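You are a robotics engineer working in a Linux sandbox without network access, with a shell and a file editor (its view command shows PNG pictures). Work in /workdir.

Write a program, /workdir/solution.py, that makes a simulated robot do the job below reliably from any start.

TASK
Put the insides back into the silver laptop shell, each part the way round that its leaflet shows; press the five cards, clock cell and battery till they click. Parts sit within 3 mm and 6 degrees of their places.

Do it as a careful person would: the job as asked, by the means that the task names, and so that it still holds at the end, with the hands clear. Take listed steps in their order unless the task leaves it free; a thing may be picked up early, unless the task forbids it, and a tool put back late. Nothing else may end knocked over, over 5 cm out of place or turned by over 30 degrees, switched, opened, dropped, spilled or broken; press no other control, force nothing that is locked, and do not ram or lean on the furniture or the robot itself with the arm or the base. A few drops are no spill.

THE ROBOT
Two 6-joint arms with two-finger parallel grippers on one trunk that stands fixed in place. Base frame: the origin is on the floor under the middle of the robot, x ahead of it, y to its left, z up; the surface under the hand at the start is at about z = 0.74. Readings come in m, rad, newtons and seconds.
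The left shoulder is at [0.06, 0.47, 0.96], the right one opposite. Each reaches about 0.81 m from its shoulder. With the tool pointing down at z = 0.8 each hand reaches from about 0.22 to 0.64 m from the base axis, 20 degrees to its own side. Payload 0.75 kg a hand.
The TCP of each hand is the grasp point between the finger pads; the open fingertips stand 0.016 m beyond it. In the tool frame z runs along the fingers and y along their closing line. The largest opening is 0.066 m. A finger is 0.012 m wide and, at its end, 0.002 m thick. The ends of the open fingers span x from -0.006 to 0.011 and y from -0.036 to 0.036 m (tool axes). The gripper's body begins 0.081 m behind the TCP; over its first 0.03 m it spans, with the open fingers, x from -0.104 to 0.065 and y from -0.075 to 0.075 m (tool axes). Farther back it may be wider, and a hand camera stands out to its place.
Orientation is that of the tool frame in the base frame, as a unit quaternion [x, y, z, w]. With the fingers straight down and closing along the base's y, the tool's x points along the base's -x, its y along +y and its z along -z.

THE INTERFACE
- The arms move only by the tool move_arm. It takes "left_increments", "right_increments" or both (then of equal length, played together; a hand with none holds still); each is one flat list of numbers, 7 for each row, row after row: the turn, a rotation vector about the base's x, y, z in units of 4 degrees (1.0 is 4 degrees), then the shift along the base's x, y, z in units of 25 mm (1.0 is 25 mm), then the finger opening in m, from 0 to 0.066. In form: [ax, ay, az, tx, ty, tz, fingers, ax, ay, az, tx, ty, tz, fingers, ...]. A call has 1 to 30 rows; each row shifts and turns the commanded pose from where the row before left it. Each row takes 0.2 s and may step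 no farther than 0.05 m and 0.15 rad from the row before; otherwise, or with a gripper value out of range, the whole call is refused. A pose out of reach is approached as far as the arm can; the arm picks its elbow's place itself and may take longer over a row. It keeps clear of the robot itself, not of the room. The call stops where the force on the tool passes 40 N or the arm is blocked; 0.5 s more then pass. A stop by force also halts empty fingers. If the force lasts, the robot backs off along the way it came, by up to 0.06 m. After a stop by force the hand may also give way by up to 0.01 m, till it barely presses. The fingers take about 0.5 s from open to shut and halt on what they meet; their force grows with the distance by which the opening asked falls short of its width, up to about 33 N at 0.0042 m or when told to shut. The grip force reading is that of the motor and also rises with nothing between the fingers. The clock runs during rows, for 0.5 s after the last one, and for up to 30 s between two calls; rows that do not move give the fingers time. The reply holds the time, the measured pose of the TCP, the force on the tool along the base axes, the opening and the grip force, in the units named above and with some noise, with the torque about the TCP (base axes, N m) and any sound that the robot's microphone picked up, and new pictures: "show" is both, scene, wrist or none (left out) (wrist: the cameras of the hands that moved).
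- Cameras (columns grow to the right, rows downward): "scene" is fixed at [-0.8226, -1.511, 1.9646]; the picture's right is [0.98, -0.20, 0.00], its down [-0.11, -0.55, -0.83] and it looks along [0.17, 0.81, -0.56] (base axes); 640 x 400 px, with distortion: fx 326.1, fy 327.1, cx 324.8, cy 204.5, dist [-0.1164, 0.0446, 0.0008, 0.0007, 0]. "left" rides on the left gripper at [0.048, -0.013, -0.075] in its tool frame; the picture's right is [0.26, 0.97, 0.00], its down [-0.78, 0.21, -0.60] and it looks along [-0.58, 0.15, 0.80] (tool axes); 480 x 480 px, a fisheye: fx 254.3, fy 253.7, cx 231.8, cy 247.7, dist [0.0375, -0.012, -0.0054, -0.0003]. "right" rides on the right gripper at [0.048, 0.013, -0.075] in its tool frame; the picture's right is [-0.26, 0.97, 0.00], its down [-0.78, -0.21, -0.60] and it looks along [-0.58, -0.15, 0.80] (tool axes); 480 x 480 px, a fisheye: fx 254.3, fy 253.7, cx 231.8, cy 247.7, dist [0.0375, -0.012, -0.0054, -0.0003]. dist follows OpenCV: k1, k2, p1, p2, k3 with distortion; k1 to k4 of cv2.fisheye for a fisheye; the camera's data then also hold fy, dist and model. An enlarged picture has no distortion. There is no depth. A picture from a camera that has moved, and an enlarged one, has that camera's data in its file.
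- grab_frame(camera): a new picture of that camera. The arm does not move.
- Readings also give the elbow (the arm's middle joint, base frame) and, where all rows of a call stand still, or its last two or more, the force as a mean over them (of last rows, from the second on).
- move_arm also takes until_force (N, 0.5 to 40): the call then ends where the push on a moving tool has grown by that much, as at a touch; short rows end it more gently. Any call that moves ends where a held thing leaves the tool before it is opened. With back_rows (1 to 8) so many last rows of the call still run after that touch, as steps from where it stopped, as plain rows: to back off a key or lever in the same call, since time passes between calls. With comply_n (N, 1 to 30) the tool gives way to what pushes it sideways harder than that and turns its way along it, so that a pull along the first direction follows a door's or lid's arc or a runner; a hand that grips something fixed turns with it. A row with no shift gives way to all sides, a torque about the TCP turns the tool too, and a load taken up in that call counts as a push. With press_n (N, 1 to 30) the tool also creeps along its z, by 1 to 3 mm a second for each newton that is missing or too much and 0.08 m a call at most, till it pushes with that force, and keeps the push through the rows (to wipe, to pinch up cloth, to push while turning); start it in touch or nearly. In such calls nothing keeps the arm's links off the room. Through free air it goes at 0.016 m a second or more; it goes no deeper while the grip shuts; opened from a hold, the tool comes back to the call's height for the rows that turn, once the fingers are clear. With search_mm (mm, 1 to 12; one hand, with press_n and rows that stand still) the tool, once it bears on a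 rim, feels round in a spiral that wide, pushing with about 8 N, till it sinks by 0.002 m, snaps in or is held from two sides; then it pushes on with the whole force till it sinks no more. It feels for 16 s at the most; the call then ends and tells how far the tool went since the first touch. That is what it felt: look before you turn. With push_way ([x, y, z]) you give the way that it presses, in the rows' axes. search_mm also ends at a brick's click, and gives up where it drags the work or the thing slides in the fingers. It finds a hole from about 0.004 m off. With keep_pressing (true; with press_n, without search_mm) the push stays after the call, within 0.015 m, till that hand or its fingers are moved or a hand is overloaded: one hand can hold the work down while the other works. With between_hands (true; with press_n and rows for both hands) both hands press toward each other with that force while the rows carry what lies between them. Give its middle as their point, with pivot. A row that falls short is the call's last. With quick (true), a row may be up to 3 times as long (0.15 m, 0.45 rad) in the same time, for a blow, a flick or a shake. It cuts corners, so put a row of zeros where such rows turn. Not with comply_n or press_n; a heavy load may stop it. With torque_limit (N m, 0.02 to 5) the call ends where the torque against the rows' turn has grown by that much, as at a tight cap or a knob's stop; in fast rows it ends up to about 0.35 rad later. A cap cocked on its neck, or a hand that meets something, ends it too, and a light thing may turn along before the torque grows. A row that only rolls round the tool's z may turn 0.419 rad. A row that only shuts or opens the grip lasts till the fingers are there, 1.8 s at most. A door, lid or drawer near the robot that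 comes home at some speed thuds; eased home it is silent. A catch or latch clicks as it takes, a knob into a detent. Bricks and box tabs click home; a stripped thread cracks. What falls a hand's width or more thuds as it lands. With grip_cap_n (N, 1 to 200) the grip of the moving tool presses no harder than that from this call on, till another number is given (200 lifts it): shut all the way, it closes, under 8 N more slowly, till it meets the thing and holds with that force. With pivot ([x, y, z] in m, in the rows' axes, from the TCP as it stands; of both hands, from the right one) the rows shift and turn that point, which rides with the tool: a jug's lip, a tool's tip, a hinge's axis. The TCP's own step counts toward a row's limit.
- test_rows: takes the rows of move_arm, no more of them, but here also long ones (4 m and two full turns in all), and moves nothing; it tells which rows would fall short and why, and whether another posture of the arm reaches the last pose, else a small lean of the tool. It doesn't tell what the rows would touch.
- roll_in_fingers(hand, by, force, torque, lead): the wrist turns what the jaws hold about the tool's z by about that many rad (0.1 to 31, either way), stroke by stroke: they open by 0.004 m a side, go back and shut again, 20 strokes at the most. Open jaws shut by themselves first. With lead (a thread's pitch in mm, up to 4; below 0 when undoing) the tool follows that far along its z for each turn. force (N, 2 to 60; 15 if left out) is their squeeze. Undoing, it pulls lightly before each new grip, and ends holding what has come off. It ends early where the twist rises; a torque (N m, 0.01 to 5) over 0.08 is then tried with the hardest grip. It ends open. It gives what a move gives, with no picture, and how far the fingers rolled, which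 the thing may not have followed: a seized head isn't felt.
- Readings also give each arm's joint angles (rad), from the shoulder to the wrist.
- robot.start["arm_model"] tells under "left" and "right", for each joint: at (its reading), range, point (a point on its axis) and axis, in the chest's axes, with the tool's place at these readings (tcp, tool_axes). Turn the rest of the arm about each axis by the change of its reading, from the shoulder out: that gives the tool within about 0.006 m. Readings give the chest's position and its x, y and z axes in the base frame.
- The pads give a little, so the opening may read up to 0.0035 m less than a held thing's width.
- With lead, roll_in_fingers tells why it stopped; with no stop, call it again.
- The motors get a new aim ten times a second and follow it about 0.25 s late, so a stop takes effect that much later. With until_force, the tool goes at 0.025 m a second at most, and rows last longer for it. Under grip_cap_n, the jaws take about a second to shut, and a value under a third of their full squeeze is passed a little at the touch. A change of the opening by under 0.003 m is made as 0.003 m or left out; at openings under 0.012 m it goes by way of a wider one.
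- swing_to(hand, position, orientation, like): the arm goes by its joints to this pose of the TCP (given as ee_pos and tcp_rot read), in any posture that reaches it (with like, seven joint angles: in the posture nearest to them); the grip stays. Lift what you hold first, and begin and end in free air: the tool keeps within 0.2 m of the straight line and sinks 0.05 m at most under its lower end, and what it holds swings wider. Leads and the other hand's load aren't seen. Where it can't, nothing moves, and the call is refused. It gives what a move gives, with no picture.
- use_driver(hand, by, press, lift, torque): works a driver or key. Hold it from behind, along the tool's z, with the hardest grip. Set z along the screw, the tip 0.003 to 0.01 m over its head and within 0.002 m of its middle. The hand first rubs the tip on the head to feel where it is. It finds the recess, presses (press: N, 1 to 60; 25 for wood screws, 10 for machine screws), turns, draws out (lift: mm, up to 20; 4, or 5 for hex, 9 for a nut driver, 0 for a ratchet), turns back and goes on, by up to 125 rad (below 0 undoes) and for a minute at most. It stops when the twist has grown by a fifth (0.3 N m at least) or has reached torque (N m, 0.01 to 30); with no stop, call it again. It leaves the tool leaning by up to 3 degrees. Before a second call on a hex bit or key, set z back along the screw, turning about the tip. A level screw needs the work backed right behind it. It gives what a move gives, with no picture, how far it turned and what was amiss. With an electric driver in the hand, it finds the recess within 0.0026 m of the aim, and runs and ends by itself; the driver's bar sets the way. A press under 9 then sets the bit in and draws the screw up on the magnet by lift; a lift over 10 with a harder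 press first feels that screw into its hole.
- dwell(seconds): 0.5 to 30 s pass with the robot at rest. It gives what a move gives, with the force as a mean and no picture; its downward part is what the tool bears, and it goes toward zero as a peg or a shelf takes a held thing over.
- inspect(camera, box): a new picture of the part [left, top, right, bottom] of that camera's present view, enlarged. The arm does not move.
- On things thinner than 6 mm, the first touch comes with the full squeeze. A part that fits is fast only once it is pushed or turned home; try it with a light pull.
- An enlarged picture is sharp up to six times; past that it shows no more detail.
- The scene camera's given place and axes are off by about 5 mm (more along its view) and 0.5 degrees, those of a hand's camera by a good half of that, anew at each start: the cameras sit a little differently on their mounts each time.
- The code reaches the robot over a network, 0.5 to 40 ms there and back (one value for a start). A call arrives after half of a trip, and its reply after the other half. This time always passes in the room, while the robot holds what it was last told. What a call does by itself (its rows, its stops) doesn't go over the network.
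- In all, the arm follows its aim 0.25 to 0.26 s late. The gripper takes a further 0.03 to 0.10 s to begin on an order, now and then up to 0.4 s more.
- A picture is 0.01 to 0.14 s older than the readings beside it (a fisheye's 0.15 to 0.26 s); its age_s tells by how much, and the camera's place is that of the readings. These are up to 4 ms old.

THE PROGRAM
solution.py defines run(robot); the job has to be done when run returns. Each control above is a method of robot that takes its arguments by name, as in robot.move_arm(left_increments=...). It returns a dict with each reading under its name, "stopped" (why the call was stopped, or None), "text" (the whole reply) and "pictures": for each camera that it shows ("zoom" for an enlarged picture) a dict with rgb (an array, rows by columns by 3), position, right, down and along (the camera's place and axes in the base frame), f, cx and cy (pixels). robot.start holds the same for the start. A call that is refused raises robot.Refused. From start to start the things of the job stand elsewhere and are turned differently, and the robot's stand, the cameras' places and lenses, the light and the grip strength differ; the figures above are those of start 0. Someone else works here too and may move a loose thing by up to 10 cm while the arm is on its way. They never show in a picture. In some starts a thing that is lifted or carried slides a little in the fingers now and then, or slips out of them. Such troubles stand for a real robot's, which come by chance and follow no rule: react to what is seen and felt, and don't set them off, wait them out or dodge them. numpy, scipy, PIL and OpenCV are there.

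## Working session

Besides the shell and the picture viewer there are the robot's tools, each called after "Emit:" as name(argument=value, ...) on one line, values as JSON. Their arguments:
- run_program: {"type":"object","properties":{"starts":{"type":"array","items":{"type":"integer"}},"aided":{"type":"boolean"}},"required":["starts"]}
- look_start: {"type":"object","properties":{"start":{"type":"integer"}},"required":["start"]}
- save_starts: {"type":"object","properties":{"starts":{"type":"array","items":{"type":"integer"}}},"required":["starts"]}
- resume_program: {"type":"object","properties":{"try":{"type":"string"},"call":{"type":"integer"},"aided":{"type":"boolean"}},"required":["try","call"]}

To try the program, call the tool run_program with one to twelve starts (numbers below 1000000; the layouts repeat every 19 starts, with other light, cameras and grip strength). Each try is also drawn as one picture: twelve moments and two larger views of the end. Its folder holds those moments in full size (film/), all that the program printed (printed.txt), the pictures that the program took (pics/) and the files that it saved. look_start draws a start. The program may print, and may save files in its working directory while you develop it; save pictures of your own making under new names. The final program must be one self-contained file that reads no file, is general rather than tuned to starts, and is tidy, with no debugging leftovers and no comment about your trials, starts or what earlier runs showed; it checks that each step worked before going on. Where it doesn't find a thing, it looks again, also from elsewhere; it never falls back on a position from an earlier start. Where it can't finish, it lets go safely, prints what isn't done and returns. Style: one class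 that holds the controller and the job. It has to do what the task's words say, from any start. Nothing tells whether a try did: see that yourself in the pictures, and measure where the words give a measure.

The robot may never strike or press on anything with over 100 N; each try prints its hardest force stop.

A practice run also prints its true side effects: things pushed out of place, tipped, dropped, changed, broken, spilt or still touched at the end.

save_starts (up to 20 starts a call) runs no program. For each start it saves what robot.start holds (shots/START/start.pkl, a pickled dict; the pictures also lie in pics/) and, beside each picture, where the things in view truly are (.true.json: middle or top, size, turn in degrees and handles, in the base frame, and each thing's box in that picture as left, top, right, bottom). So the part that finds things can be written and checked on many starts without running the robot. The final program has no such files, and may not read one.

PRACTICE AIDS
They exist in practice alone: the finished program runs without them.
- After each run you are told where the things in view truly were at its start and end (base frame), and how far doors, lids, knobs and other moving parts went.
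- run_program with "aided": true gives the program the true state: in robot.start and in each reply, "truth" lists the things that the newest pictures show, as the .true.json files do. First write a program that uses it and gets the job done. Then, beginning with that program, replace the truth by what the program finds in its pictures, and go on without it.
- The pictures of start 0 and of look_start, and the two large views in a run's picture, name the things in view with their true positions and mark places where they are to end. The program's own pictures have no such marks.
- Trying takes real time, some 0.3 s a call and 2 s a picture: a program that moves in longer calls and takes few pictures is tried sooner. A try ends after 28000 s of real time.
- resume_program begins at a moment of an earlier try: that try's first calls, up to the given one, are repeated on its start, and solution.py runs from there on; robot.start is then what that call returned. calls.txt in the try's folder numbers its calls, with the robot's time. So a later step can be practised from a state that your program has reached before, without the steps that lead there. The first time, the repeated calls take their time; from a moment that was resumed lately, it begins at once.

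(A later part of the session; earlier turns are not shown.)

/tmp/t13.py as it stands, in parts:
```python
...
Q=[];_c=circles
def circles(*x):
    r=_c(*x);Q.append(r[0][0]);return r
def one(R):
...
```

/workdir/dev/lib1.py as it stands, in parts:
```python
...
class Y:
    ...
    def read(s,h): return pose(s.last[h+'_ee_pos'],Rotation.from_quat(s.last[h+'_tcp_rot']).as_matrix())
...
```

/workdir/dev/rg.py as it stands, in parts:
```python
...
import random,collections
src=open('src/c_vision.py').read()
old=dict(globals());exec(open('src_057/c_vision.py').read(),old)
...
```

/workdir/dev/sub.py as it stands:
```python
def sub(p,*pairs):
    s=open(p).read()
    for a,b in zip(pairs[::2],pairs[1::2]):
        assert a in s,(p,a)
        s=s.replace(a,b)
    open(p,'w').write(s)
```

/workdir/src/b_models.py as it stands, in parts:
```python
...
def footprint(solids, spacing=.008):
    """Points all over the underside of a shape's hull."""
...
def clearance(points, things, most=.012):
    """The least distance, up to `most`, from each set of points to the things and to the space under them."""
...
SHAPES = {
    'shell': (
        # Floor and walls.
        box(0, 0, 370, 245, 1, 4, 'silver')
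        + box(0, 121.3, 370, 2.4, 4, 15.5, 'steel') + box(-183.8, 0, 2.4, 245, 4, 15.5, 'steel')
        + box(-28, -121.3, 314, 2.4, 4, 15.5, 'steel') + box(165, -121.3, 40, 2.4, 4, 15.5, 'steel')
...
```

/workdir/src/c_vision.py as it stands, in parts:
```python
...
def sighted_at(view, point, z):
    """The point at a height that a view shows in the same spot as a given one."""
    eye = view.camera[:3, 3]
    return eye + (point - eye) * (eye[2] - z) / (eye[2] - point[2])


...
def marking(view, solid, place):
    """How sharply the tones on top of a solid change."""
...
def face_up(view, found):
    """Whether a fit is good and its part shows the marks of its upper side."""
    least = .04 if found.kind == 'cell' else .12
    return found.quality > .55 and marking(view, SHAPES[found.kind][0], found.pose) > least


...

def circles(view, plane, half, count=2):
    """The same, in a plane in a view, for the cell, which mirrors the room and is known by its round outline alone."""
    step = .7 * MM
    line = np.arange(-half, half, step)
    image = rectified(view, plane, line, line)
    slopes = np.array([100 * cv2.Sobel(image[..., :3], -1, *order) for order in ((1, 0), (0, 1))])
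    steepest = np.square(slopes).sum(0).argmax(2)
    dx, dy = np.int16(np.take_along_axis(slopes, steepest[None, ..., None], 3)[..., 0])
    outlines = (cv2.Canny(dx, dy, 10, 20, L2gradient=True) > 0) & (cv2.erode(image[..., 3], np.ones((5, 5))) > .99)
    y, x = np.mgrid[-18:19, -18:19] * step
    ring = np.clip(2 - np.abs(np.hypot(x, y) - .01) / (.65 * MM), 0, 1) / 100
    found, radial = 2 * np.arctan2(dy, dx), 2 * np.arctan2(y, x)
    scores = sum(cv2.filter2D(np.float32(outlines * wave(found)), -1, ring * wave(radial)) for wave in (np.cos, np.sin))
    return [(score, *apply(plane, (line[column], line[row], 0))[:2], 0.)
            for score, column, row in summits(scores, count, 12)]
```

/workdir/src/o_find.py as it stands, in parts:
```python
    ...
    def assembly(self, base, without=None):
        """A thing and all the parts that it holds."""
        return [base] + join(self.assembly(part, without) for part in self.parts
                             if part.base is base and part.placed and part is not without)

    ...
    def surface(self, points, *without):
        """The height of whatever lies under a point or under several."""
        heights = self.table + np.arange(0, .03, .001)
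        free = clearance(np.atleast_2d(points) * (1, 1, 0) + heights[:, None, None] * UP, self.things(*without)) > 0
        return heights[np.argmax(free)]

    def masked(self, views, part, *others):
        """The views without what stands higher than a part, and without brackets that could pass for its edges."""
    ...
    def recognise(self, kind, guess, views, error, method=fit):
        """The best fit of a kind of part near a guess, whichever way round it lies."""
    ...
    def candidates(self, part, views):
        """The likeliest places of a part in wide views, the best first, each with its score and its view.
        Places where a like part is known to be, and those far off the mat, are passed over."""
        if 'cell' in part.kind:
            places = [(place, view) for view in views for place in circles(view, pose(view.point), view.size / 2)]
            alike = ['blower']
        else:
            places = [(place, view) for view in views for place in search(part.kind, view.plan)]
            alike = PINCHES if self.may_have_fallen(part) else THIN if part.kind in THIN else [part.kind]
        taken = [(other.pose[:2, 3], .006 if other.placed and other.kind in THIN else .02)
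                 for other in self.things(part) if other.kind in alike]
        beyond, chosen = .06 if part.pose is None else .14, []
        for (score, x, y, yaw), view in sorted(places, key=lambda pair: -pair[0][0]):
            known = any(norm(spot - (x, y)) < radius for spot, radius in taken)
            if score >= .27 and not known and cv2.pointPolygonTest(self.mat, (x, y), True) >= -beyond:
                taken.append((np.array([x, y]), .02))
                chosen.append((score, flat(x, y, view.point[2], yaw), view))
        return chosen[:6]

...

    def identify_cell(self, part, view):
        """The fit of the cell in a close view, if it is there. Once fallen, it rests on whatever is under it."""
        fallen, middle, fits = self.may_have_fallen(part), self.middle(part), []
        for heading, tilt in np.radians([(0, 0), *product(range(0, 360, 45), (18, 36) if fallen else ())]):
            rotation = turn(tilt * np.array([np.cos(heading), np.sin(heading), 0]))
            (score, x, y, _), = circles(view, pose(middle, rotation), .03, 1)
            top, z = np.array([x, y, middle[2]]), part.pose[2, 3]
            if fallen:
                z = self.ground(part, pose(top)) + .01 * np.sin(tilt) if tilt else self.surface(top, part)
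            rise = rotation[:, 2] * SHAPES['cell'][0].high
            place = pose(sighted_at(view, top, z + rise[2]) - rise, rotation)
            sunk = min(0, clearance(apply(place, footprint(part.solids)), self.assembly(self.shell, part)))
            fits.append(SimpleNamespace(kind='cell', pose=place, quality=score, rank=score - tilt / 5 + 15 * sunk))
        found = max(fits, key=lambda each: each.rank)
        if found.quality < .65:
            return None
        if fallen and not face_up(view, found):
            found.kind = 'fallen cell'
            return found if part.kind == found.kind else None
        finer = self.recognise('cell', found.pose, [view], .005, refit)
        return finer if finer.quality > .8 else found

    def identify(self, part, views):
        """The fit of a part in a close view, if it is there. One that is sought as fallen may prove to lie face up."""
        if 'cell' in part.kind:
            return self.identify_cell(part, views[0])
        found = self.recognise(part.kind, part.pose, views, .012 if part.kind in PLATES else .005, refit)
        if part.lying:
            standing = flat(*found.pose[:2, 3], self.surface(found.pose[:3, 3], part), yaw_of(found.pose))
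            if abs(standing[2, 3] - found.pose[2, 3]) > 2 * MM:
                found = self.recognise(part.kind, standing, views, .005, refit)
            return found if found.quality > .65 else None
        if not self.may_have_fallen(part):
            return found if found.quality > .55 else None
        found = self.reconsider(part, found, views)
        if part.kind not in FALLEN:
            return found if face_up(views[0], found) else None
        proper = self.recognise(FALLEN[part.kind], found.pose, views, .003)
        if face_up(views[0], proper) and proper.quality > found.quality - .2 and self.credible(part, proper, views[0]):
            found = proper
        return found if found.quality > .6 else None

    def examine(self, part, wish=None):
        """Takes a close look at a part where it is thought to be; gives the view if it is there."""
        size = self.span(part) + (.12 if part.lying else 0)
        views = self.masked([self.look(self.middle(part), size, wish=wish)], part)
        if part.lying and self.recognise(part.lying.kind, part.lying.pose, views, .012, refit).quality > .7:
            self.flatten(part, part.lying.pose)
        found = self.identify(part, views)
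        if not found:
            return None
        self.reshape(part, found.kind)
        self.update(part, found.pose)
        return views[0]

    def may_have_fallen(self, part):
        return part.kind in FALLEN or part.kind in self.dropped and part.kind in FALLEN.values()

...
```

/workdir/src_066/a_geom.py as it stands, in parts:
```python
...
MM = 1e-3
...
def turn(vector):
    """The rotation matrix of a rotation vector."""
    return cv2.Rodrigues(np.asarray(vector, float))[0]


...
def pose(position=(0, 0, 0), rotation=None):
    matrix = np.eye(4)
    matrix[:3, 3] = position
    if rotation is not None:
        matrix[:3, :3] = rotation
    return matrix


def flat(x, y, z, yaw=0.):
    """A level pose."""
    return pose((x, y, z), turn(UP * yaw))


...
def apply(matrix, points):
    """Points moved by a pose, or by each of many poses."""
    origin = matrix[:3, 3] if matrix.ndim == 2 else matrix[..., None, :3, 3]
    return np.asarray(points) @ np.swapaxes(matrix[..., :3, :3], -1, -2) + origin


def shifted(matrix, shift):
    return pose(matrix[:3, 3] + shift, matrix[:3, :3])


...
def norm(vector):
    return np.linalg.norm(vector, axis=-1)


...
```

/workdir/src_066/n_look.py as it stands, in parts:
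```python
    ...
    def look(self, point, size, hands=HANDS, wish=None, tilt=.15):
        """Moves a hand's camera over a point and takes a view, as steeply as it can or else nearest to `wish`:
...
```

View /tmp/b.png

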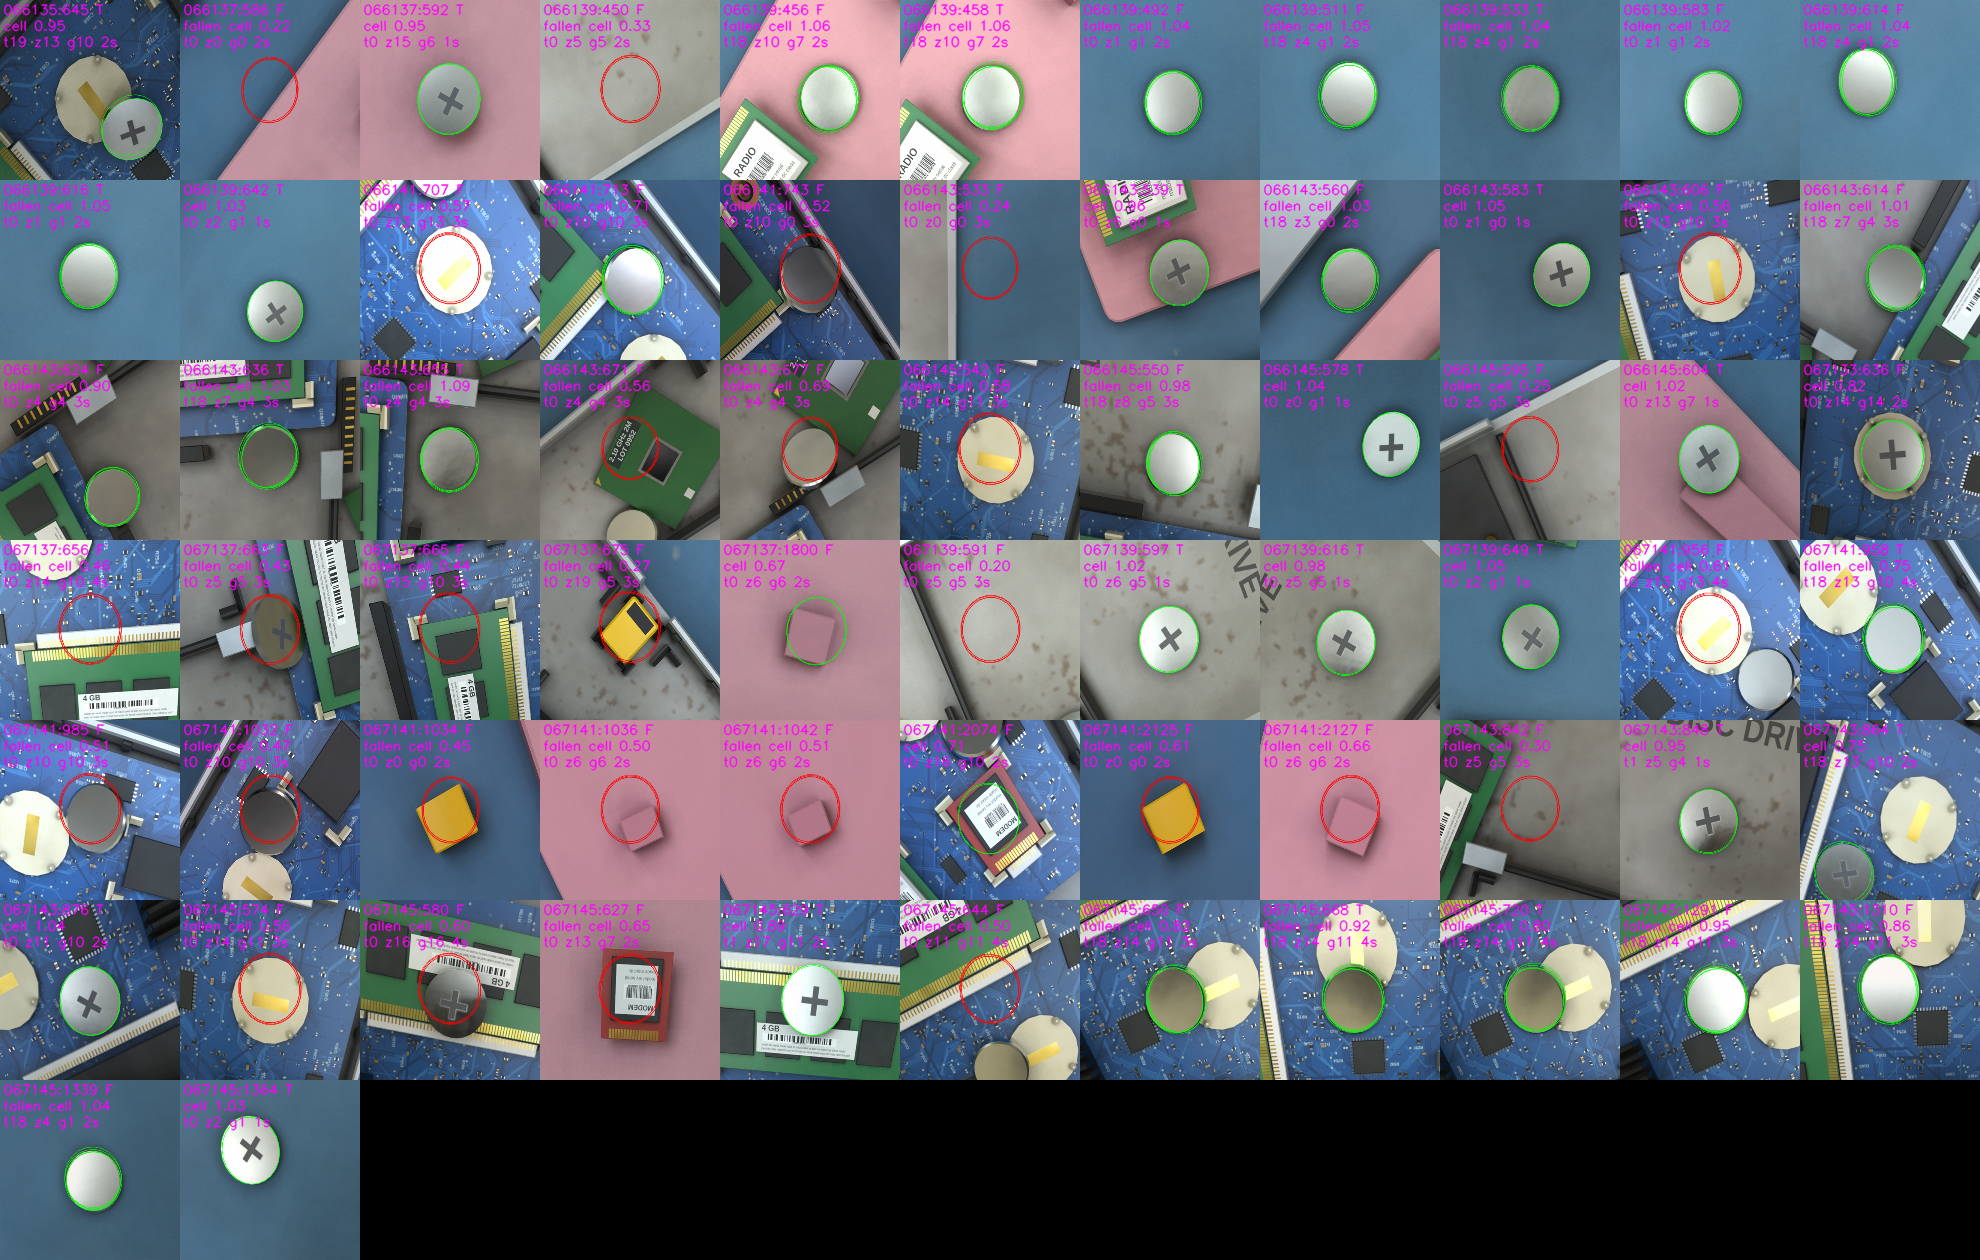

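```bash
cd /workdir && python3 - <<'EOF'
exec(open('dev/sub.py').read())
p='src/o_find.py';c='src/c_vision.py'
s=open(p).read()
i=s.index('    def identify_cell(self');j=s.index('    def identify(self')
s=s[:i]+'''    def cell_poses(self, part, view, top):
        """The ways in which a fallen cell may rest, its top seen at a point: level, or leaning on uneven ground."""
        ground, fittings = self.ground(part, pose(top)), self.assembly(self.shell, part)
        uneven = self.surface(top + footprint(part.solids), part) > ground + 2 * MM
        for heading, tilt in np.radians([(0, 0), *product(range(0, 360, 45), (18, 30, 42) if uneven else ())]):
            rotation = turn(tilt * np.array([np.cos(heading), np.sin(heading), 0]))
            rise = rotation[:, 2] * SHAPES['cell'][0].high
            for z in ground + .01 * np.sin(tilt) + np.arange(0, .016, .002):
                place = pose(sighted_at(view, top, z + rise[2]) - rise, rotation)
                if clearance(apply(place, footprint(part.solids)), fittings) > -1.5 * MM:
                    yield place
                    break

    def identify_cell(self, part, view):
        """The fit of the cell in a close view, if it is there."""
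        fallen, middle = self.may_have_fallen(part), self.middle(part)
        (score, x, y, _), = circles(view, pose(middle), .03, 1)
        fits = [] if fallen else [SimpleNamespace(kind='cell', pose=flat(x, y, part.pose[2, 3]), quality=score)]
        for place in self.cell_poses(part, view, np.array([x, y, middle[2]])) if fallen else ():
            top = place @ flat(0, 0, SHAPES['cell'][0].high)
            (score, *spot, _), = circles(view, top, .016, 1)
            place = shifted(place, (*(spot - top[:2, 3]), 0))
            fits.append(SimpleNamespace(kind='cell', pose=place, quality=score - .04 * (place[2, 2] < .99)))
        found = max(fits, key=lambda each: each.quality, default=None)
        if not found or found.quality < .5:
            return None
        if fallen and not face_up(view, found):
            found.kind = 'fallen cell'
            return found if part.kind == found.kind else None
        finer = self.recognise('cell', found.pose, [view], .005, refit)
        return finer if finer.quality > .8 else found

'''+s[j:]
open(p,'w').write(s)
sub(p,"        views = self.masked([self.look(self.middle(part), size, wish=wish)], part)\n","        view = self.look(self.middle(part), size, wish=wish)\n        views = self.masked([view], part)\n",
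"        found = self.identify(part, views)\n","        found = self.identify_cell(part, view) if 'cell' in part.kind else self.identify(part, views)\n",
"        if 'cell' in part.kind:\n            return self.identify_cell(part, views[0])\n","")
sub(c,'''    found, radial = 2 * np.arctan2(dy, dx), 2 * np.arctan2(y, x)
    scores = sum(cv2.filter2D(np.float32(outlines * wave(found)), -1, ring * wave(radial)) for wave in (np.cos, np.sin))
''','''    found, radial = np.arctan2(dy, dx), np.arctan2(y, x)
    scores = sum(cv2.filter2D(np.float32(outlines * wave(order * found)), -1, ring * wave(order * radial)) / len(orders)
                 for order, wave in product(orders, (np.cos, np.sin)))
''',"def circles(view, plane, half, count=2):","def circles(view, plane, half, count=2, orders=(2,)):")
sub(p,"circles(view, top, .016, 1)","circles(view, top, .016, 1, (2, 4, 6, 8))")
sub('/tmp/t13.py',"r=_c(*x);Q.append(r[0][0]);return r","r=_c(*x);Q.append(r[0][0]*(len(x)>4));return r")
EOF
time python3 /tmp/t13.py
```

```text
68
real	0m24.156s
user	0m42.387s
sys	0m2.333s
```

View /tmp/b.png

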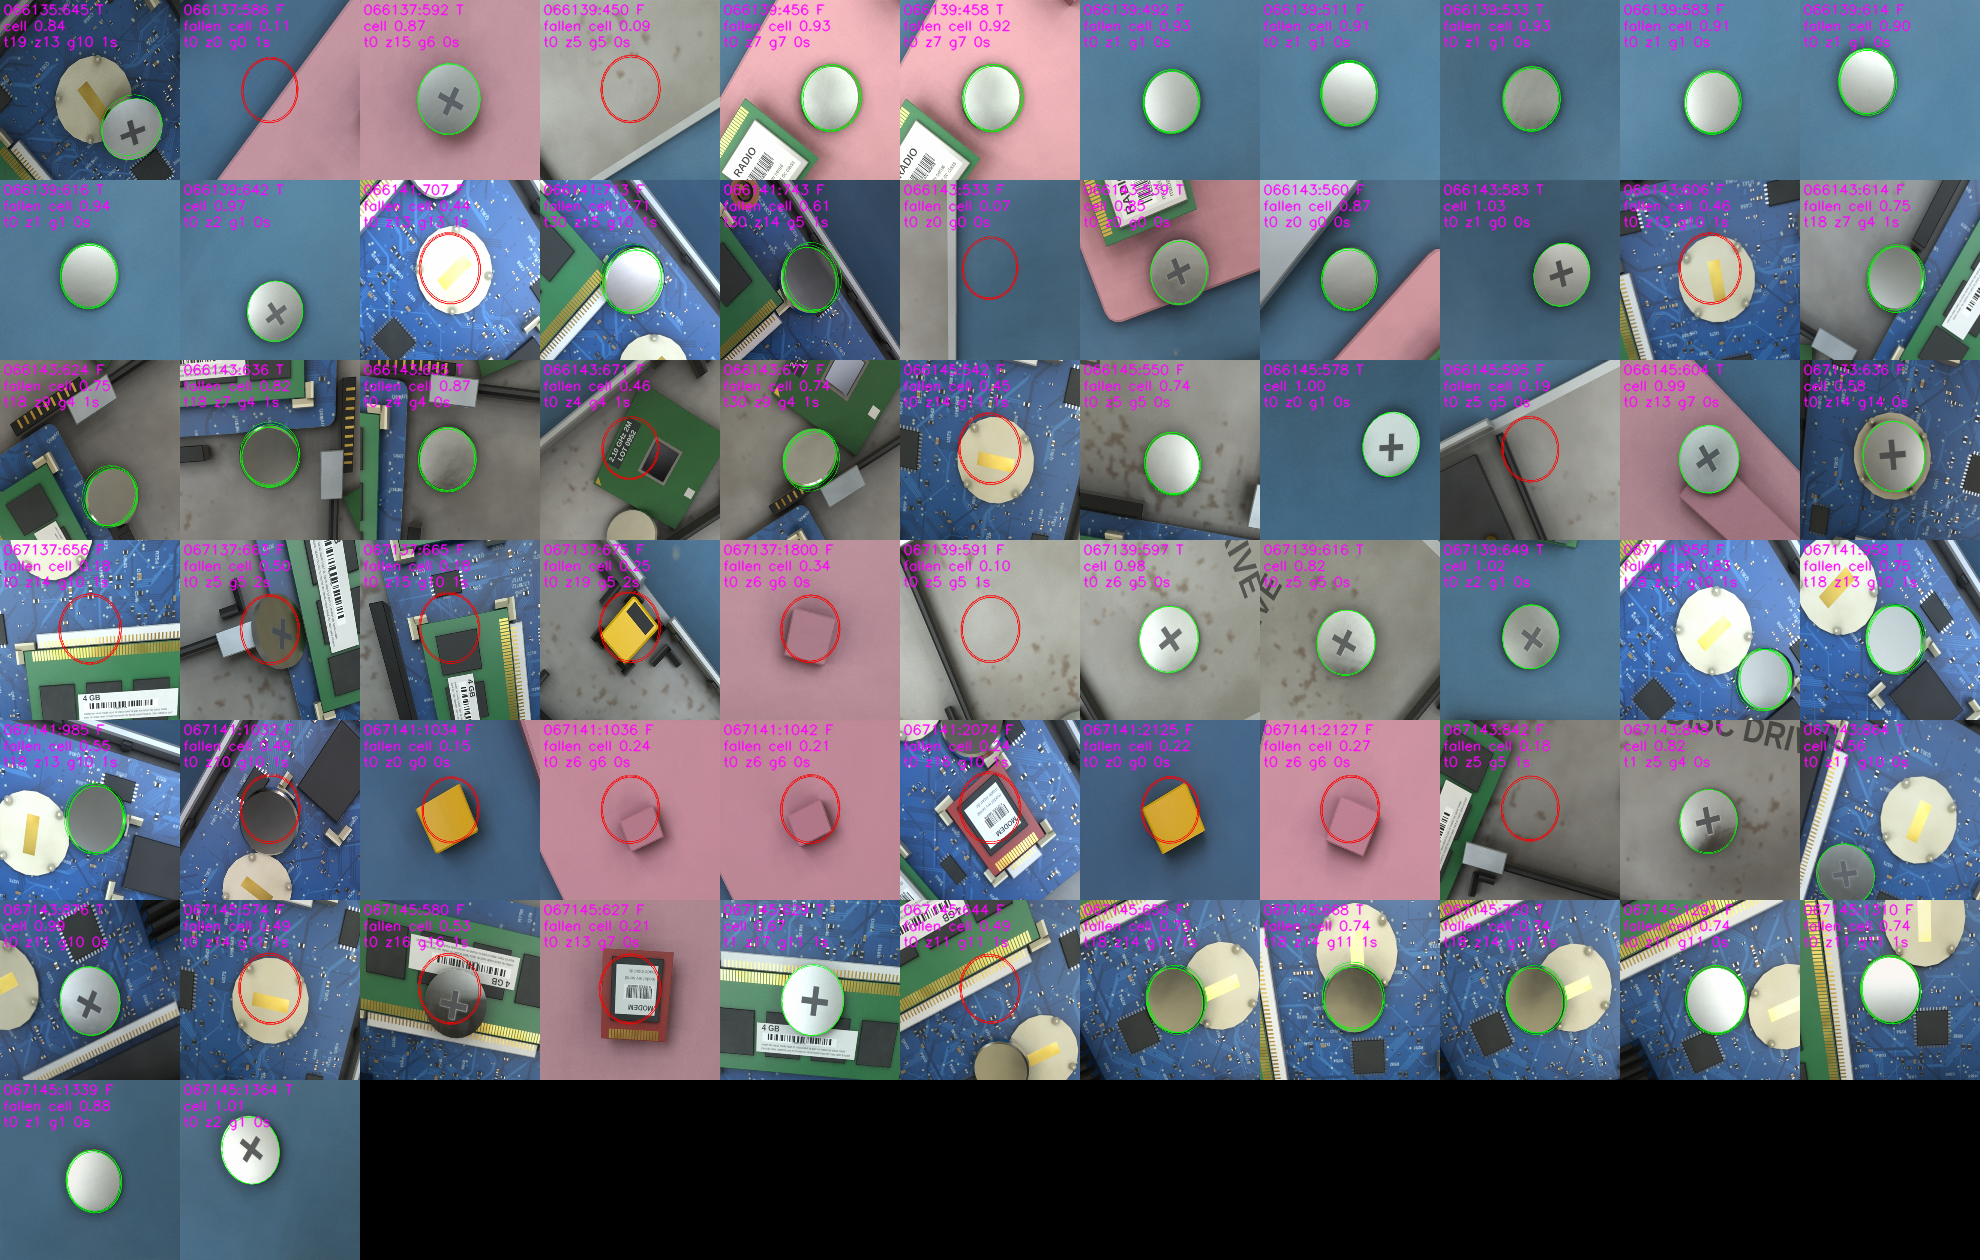

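```bash
cd /workdir && python3 - <<'EOF'
exec(open('dev/sub.py').read())
p='src/o_find.py';c='src/c_vision.py'
s=open(p).read()
i=s.index('    def identify_cell(self');j=s.index('    def identify(self')
s=s[:i]+'''    def identify_cell(self, part, view):
        """The fit of the cell in a close view, if it is there. Its empty holder looks a little like it."""
        fallen, middle, fits = self.may_have_fallen(part), self.middle(part), []
        (_, x, y, _), = circles(view, pose(middle), .03, 1)
        places = self.cell_poses(part, view, np.array([x, y, middle[2]])) if fallen else [flat(x, y, part.pose[2, 3])]
        for place in places:
            top = place @ flat(0, 0, SHAPES['cell'][0].high)
            (score, *spot, _), = circles(view, top, .016, 1, (2, 4, 6, 8))
            place = shifted(place, (*(spot - top[:2, 3]), 0))
            fits.append(SimpleNamespace(kind='cell', pose=place, quality=score - .04 * (place[2, 2] < .99)))
        found = max(fits, key=lambda each: each.quality, default=None)
        holder = not part.placed and norm((part.base.pose @ part.home)[:2, 3] - (x, y)) < .006
        if not found or found.quality < (.53 if holder else .4):
            return None
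        if fallen and marking(view, SHAPES['cell'][0], found.pose) < .04:
            found.kind = 'fallen cell'
            return found if part.kind == found.kind else None
        finer = self.recognise('cell', found.pose, [view], .005, refit)
        return finer if finer.quality > .8 else found

'''+s[j:]
open(p,'w').write(s)
sub(c,'''    least = .04 if found.kind == 'cell' else .12
    return found.quality > .55 and marking(view, SHAPES[found.kind][0], found.pose) > least
''','''    return found.quality > .55 and marking(view, SHAPES[found.kind][0], found.pose) > .12
''','''known by its round outline alone."""''','''known by its round outline alone.
    With higher orders an edge has to run more exactly along that outline to count."""''')
EOF
python3 /tmp/t13.py; python3 /tmp/t12.py; cp /tmp/a.png /tmp/c.png; python3 dev/pics.py 067_137:1036,1214,1216,1220,1227,1240,1272,1479,1484,1491,1622,1628,1641,1655,1668 067_139:1122,1128,1143,1157,1170; bash dev/s.sh 067_start137 1029 1500 140 | grep -e examine -e inspect -e route -e SETBACK -e pinch -e tip_over -e lower | head -70;  bash dev/s.sh 067_start139 1115 1200 150 | grep -e examine -e inspect -e route -e SETBACK -e pinch -e tip_over
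```

```text
68
1029   SETBACK in insert it slipped out of the fingers
1033    examine port True q0.85 [310.5 -175.7 0.3 | 0.0 -0.7 66.7] [([0.315, -0.169, 0.744], -113.0, 0)]
1033    route port c1.8 right w34 tip[5.1 0.  3. ] lean-6 
1039    lower h -0.0 miss [-1.1  0.4  0.   3.1] bear 2.3/5.7
1040    pinch gap 33.3 F 12.3
1060    lower h -0.3 miss [ 0.1 -0.1  0.3  0. ] bear 8.9/5.1
1068    examine port True q0.88 [309.9 -175.6 0.8 | 0.2 -0.6 67.4] [([0.315, -0.169, 0.744], -113.0, 0)]
1068    route port c2.3 right w34 tip[4.3 0.  4.5] lean24 
1073    lower h -0.0 miss [ 0.8  0.7  0.  -0.3] bear 2.4/5.1
1074    pinch gap 33.3 F 12.6
1076    route port c4.1 right w34 tip[3.5 0.2 4.1] lean34 RELAY [371.3 -336.1 0.2 | -0.0 -0.0 -85.7] 
1081    lower h 3.9 miss [-2.  -0.4 -3.9  0.4] bear 6.6/5.8
1086    examine port True q0.59 [371.9 -334.0 1.7 | 0.4 -0.3 -85.3] [([0.372, -0.346, 0.744], 95.0, 0)]
1086    route port c1.5 right w15 tip[  5.  -10.8   5.6] lean12 
1092    lower h -0.5 miss [-1.2 -0.7  0.5  0.3] bear 3.1/5.0
1093    pinch gap 14.2 F 12.6
1095    route port c0.4 right w15 tip[  5.3 -11.2   6.3] lean13 
1109    lower h 5.7 miss [ 0.1 -0.2 -5.7 -4.5] bear 6.2/5.4
1117    lower h 5.6 miss [-0.2  0.9 -5.6  3. ] bear 6.4/5.4
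1125    lower h 5.8 miss [-0.2 -0.4 -5.8 -2.2] bear 6.1/5.4
1135    lower h 5.6 miss [-0.7 -0.8 -5.6  3.9] bear 7.4/5.4
1143    lower h 5.3 miss [-0.2 -1.  -5.3 -2.1] bear 6.4/5.4
1153    lower h 5.7 miss [ 0.1 -0.1 -5.7 -4.9] bear 6.2/5.4
1157    lower h 5.4 miss [-0.3 -0.3 -5.4  3.9] bear 6.0/5.4
1166    lower h 5.5 miss [-1.  -1.2 -5.5  5.6] bear 5.9/5.4
1174    lower h 5.5 miss [-0.2 -0.8 -5.5  0.2] bear 5.9/5.4
1183    lower h 5.1 miss [ 0.1  0.6 -5.1  0.6] bear 5.5/5.4
1190    lower h 5.3 miss [-0.3 -0.7 -5.3 -1.3] bear 5.4/5.4
1200    lower h 5.1 miss [-0.   0.5 -5.1 -3.1] bear 6.8/5.4
1208    lower h 4.9 miss [ 0.3  0.5 -4.9 -1.8] bear 5.8/5.4
1216    inspect port False [0.8 -0.1 1.5 | 0.4 -1.6 -0.0][0.9 -0.1 1.4 | 0.4 0.3 0.4]
1218    examine port True q0.56 [292.2 -116.9 5.2 | -1.1 -1.5 -85.2] [([0.294, -0.129, 0.752], 95.0, 19)]
1218    route port c1.7 right w15 tip[  5.  -10.8   5.6] lean-12 
1220   SETBACK in pick it has moved
1227    inspect port False [1.0 -0.2 0.9 | 0.2 -4.1 0.2][1.6 -0.2 0.5 | 0.4 -4.6 0.2]
1229    examine port True q0.57 [292.0 -116.6 4.7 | -1.5 -2.3 -85.1] [([0.294, -0.129, 0.752], 95.0, 19)]
1229    route port c2.2 right w15 tip[ 5.  10.8  5.6] lean-12 
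1232   SETBACK in pick it has moved
1240    inspect port False [0.9 -1.9 -0.6 | -1.8 -0.6 0.7][1.5 -0.1 0.7 | 0.1 -3.7 0.4]
1242    examine port True q0.65 [292.1 -117.2 5.3 | -2.1 -3.3 -85.0] [([0.294, -0.129, 0.752], 95.0, 19)]
1242    route port c2.6 right w15 tip[  5.  -13.    7.5] lean36 
1248    lower h -0.4 miss [0.  0.8 0.4 3.2] bear 2.5/4.7
1249    pinch gap 14.7 F 15.9
1262    lower h -0.5 miss [ 0.1 -0.   0.5  2.9] bear 5.0/4.9
1272    inspect port False [2.1 -2.5 0.6 | -1.2 -7.9 -6.4][2.7 0.4 0.3 | 0.2 -4.2 0.6]
1274    examine port False q0.31 [294.1 -116.9 0.9 | -4.6 -5.0 -92.7] [([0.294, -0.12, 0.749], -93.0, 154)]
1276    examine fallen port True q0.31 [292.9 -116.9 11.8 | -20.1 -19.7 -91.1] [([0.294, -0.12, 0.749], -93.0, 154)]
1276    route fallen port c1.2 right w42 tip[1.4 0.  6.9] lean36 
1291    lower h -3.1 miss [ 0.1  0.   3.1 -5.8] bear 2.1/5.6
1292    pinch gap 41.3 F 12.5
1293  > tip_over right
1302    examine port False q0.01 [367.9 -336.9 0.2 | 0.0 -0.0 94.4] [([0.373, -0.379, 0.744], 94.0, 180)]
1304    examine fallen port False q0.01 [369.7 -330.4 -0.0 | 0.0 0.0 94.2] [([0.373, -0.379, 0.744], 94.0, 180)]
1308    examine fallen port True q0.39 [373.3 -377.0 8.1 | 0.1 0.2 -85.7] [([0.373, -0.379, 0.744], 94.0, 180)]
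1308    route fallen port c0.8 right w42 tip[1.4 0.  6.9] lean36 
1321    lower h -2.2 miss [-1.4  0.9  2.2  1.4] bear 1.3/5.9
1322    pinch gap 41.3 F 11.8
1323  > tip_over right
1331    examine port True q0.60 [374.3 -367.2 1.6 | -0.3 -0.4 -86.2] [([0.375, -0.379, 0.744], 94.0, 0)]
1331    route port c2.1 right w34 tip[3.9 0.  5. ] lean30 
1338    lower h -0.8 miss [ 0.6  0.1  0.8 -1.8] bear 3.5/5.2
1339    pinch gap 33.3 F 12.8
1341    route port c4.1 right w34 tip[3.8 0.3 5. ] lean30 RELAY [372.5 -364.9 0.2 | -0.0 0.0 124.2] 
1353    lower h 2.2 miss [-0.3  0.6 -2.2  0.2] bear 7.0/5.9
1358    examine port True q0.61 [371.5 -366.4 1.9 | -0.0 0.4 124.3] [([0.366, -0.361, 0.744], -56.0, 0)]
1358    route port c1.9 right w34 tip[ 6.7 -0.   5.4] lean36 
1364    lower h 0.4 miss [-0.7  0.2 -0.4 -3.3] bear 3.0/5.9
1365    pinch gap 33.3 F 12.9
1367    route port c0.7 right w34 tip[ 5.3 -0.   5.9] lean35 
1376    lower h 8.7 miss [-0.3  0.  -8.7  0.2] bear 5.6/4.7
1115   SETBACK in put_down it slipped out of the fingers
1120    examine speaker False q0.12 [447.2 -451.6 1.8 | -1.1 0.9 116.0] [([0.527, 0.07, 0.75], -88.0, 0), ([0.449, -0.415, 0.749], -59.0, 8)]
1122    examine fallen speaker False q0.08 [445.2 -451.2 0.9 | -3.1 1.1 120.8] [([0.527, 0.07, 0.75], -88.0, 0), ([0.448, -0.412, 0.749], -59.0, 8)]
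1126    examine speaker True q0.99 [447.6 -408.9 4.2 | -7.3 -5.5 119.7] [([0.527, 0.07, 0.75], -88.0, 0), ([0.447, -0.404, 0.749], -60.0, 8)]
1126    route speaker c0.8 right w24 tip[-0.   0.3  5. ] lean12 
1128   SETBACK in pick it has moved
1134    examine speaker False q0.15 [445.0 -411.1 3.0 | -7.3 -5.4 119.3] [([0.527, 0.07, 0.75], -88.0, 0), ([0.443, -0.378, 0.749], -60.0, 8)]
1136    examine fallen speaker False q0.14 [443.5 -409.6 3.9 | -8.6 -6.9 118.8] [([0.527, 0.07, 0.75], -88.0, 0), ([0.442, -0.376, 0.749], -60.0, 8)]
1140    examine speaker True q0.99 [441.6 -373.5 4.3 | -5.4 -5.6 119.7] [([0.527, 0.07, 0.75], -88.0, 0), ([0.441, -0.369, 0.749], -60.0, 8)]
1140    route speaker c1.0 right w24 tip[0. 0. 4.] lean0 
1143   SETBACK in pick it has moved
1148    examine speaker False q0.14 [439.7 -375.9 4.8 | -5.1 -6.4 119.3] [([0.527, 0.07, 0.75], -88.0, 0), ([0.438, -0.342, 0.749], -58.0, 8)]
1150    examine fallen speaker False q0.15 [439.5 -374.5 4.4 | -6.5 -7.0 122.2] [([0.527, 0.07, 0.75], -88.0, 0), ([0.438, -0.339, 0.749], -56.0, 8)]
1154    examine speaker True q0.83 [439.2 -332.4 4.5 | -5.5 -4.7 130.8] [([0.527, 0.07, 0.75], -88.0, 0), ([0.439, -0.327, 0.749], -48.0, 9)]
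1154    route speaker c2.0 right w24 tip[ 0.  -0.1  4.5] lean-6 
1157   SETBACK in pick it has moved
1162    examine speaker False q0.15 [433.4 -328.5 3.0 | -6.2 -5.0 129.7] [([0.527, 0.07, 0.75], -88.0, 0), ([0.437, -0.314, 0.749], -26.0, 9)]
1164    examine fallen speaker False q0.16 [433.1 -328.5 3.8 | -7.1 -5.5 128.3] [([0.527, 0.07, 0.75], -88.0, 0), ([0.437, -0.314, 0.749], -26.0, 9)]
1168    examine speaker True q0.86 [437.6 -318.2 4.8 | 3.2 -6.9 -26.7] [([0.527, 0.07, 0.75], -88.0, 0), ([0.437, -0.314, 0.749], -26.0, 9)]
1168    route speaker c1.8 right w24 tip[-0.  -0.7  6.9] lean36 
1184    pinch gap 22.9 F 27.2
1186    route speaker c0.5 right w24 tip[-0.1 -2.6  7.6] lean37 
```

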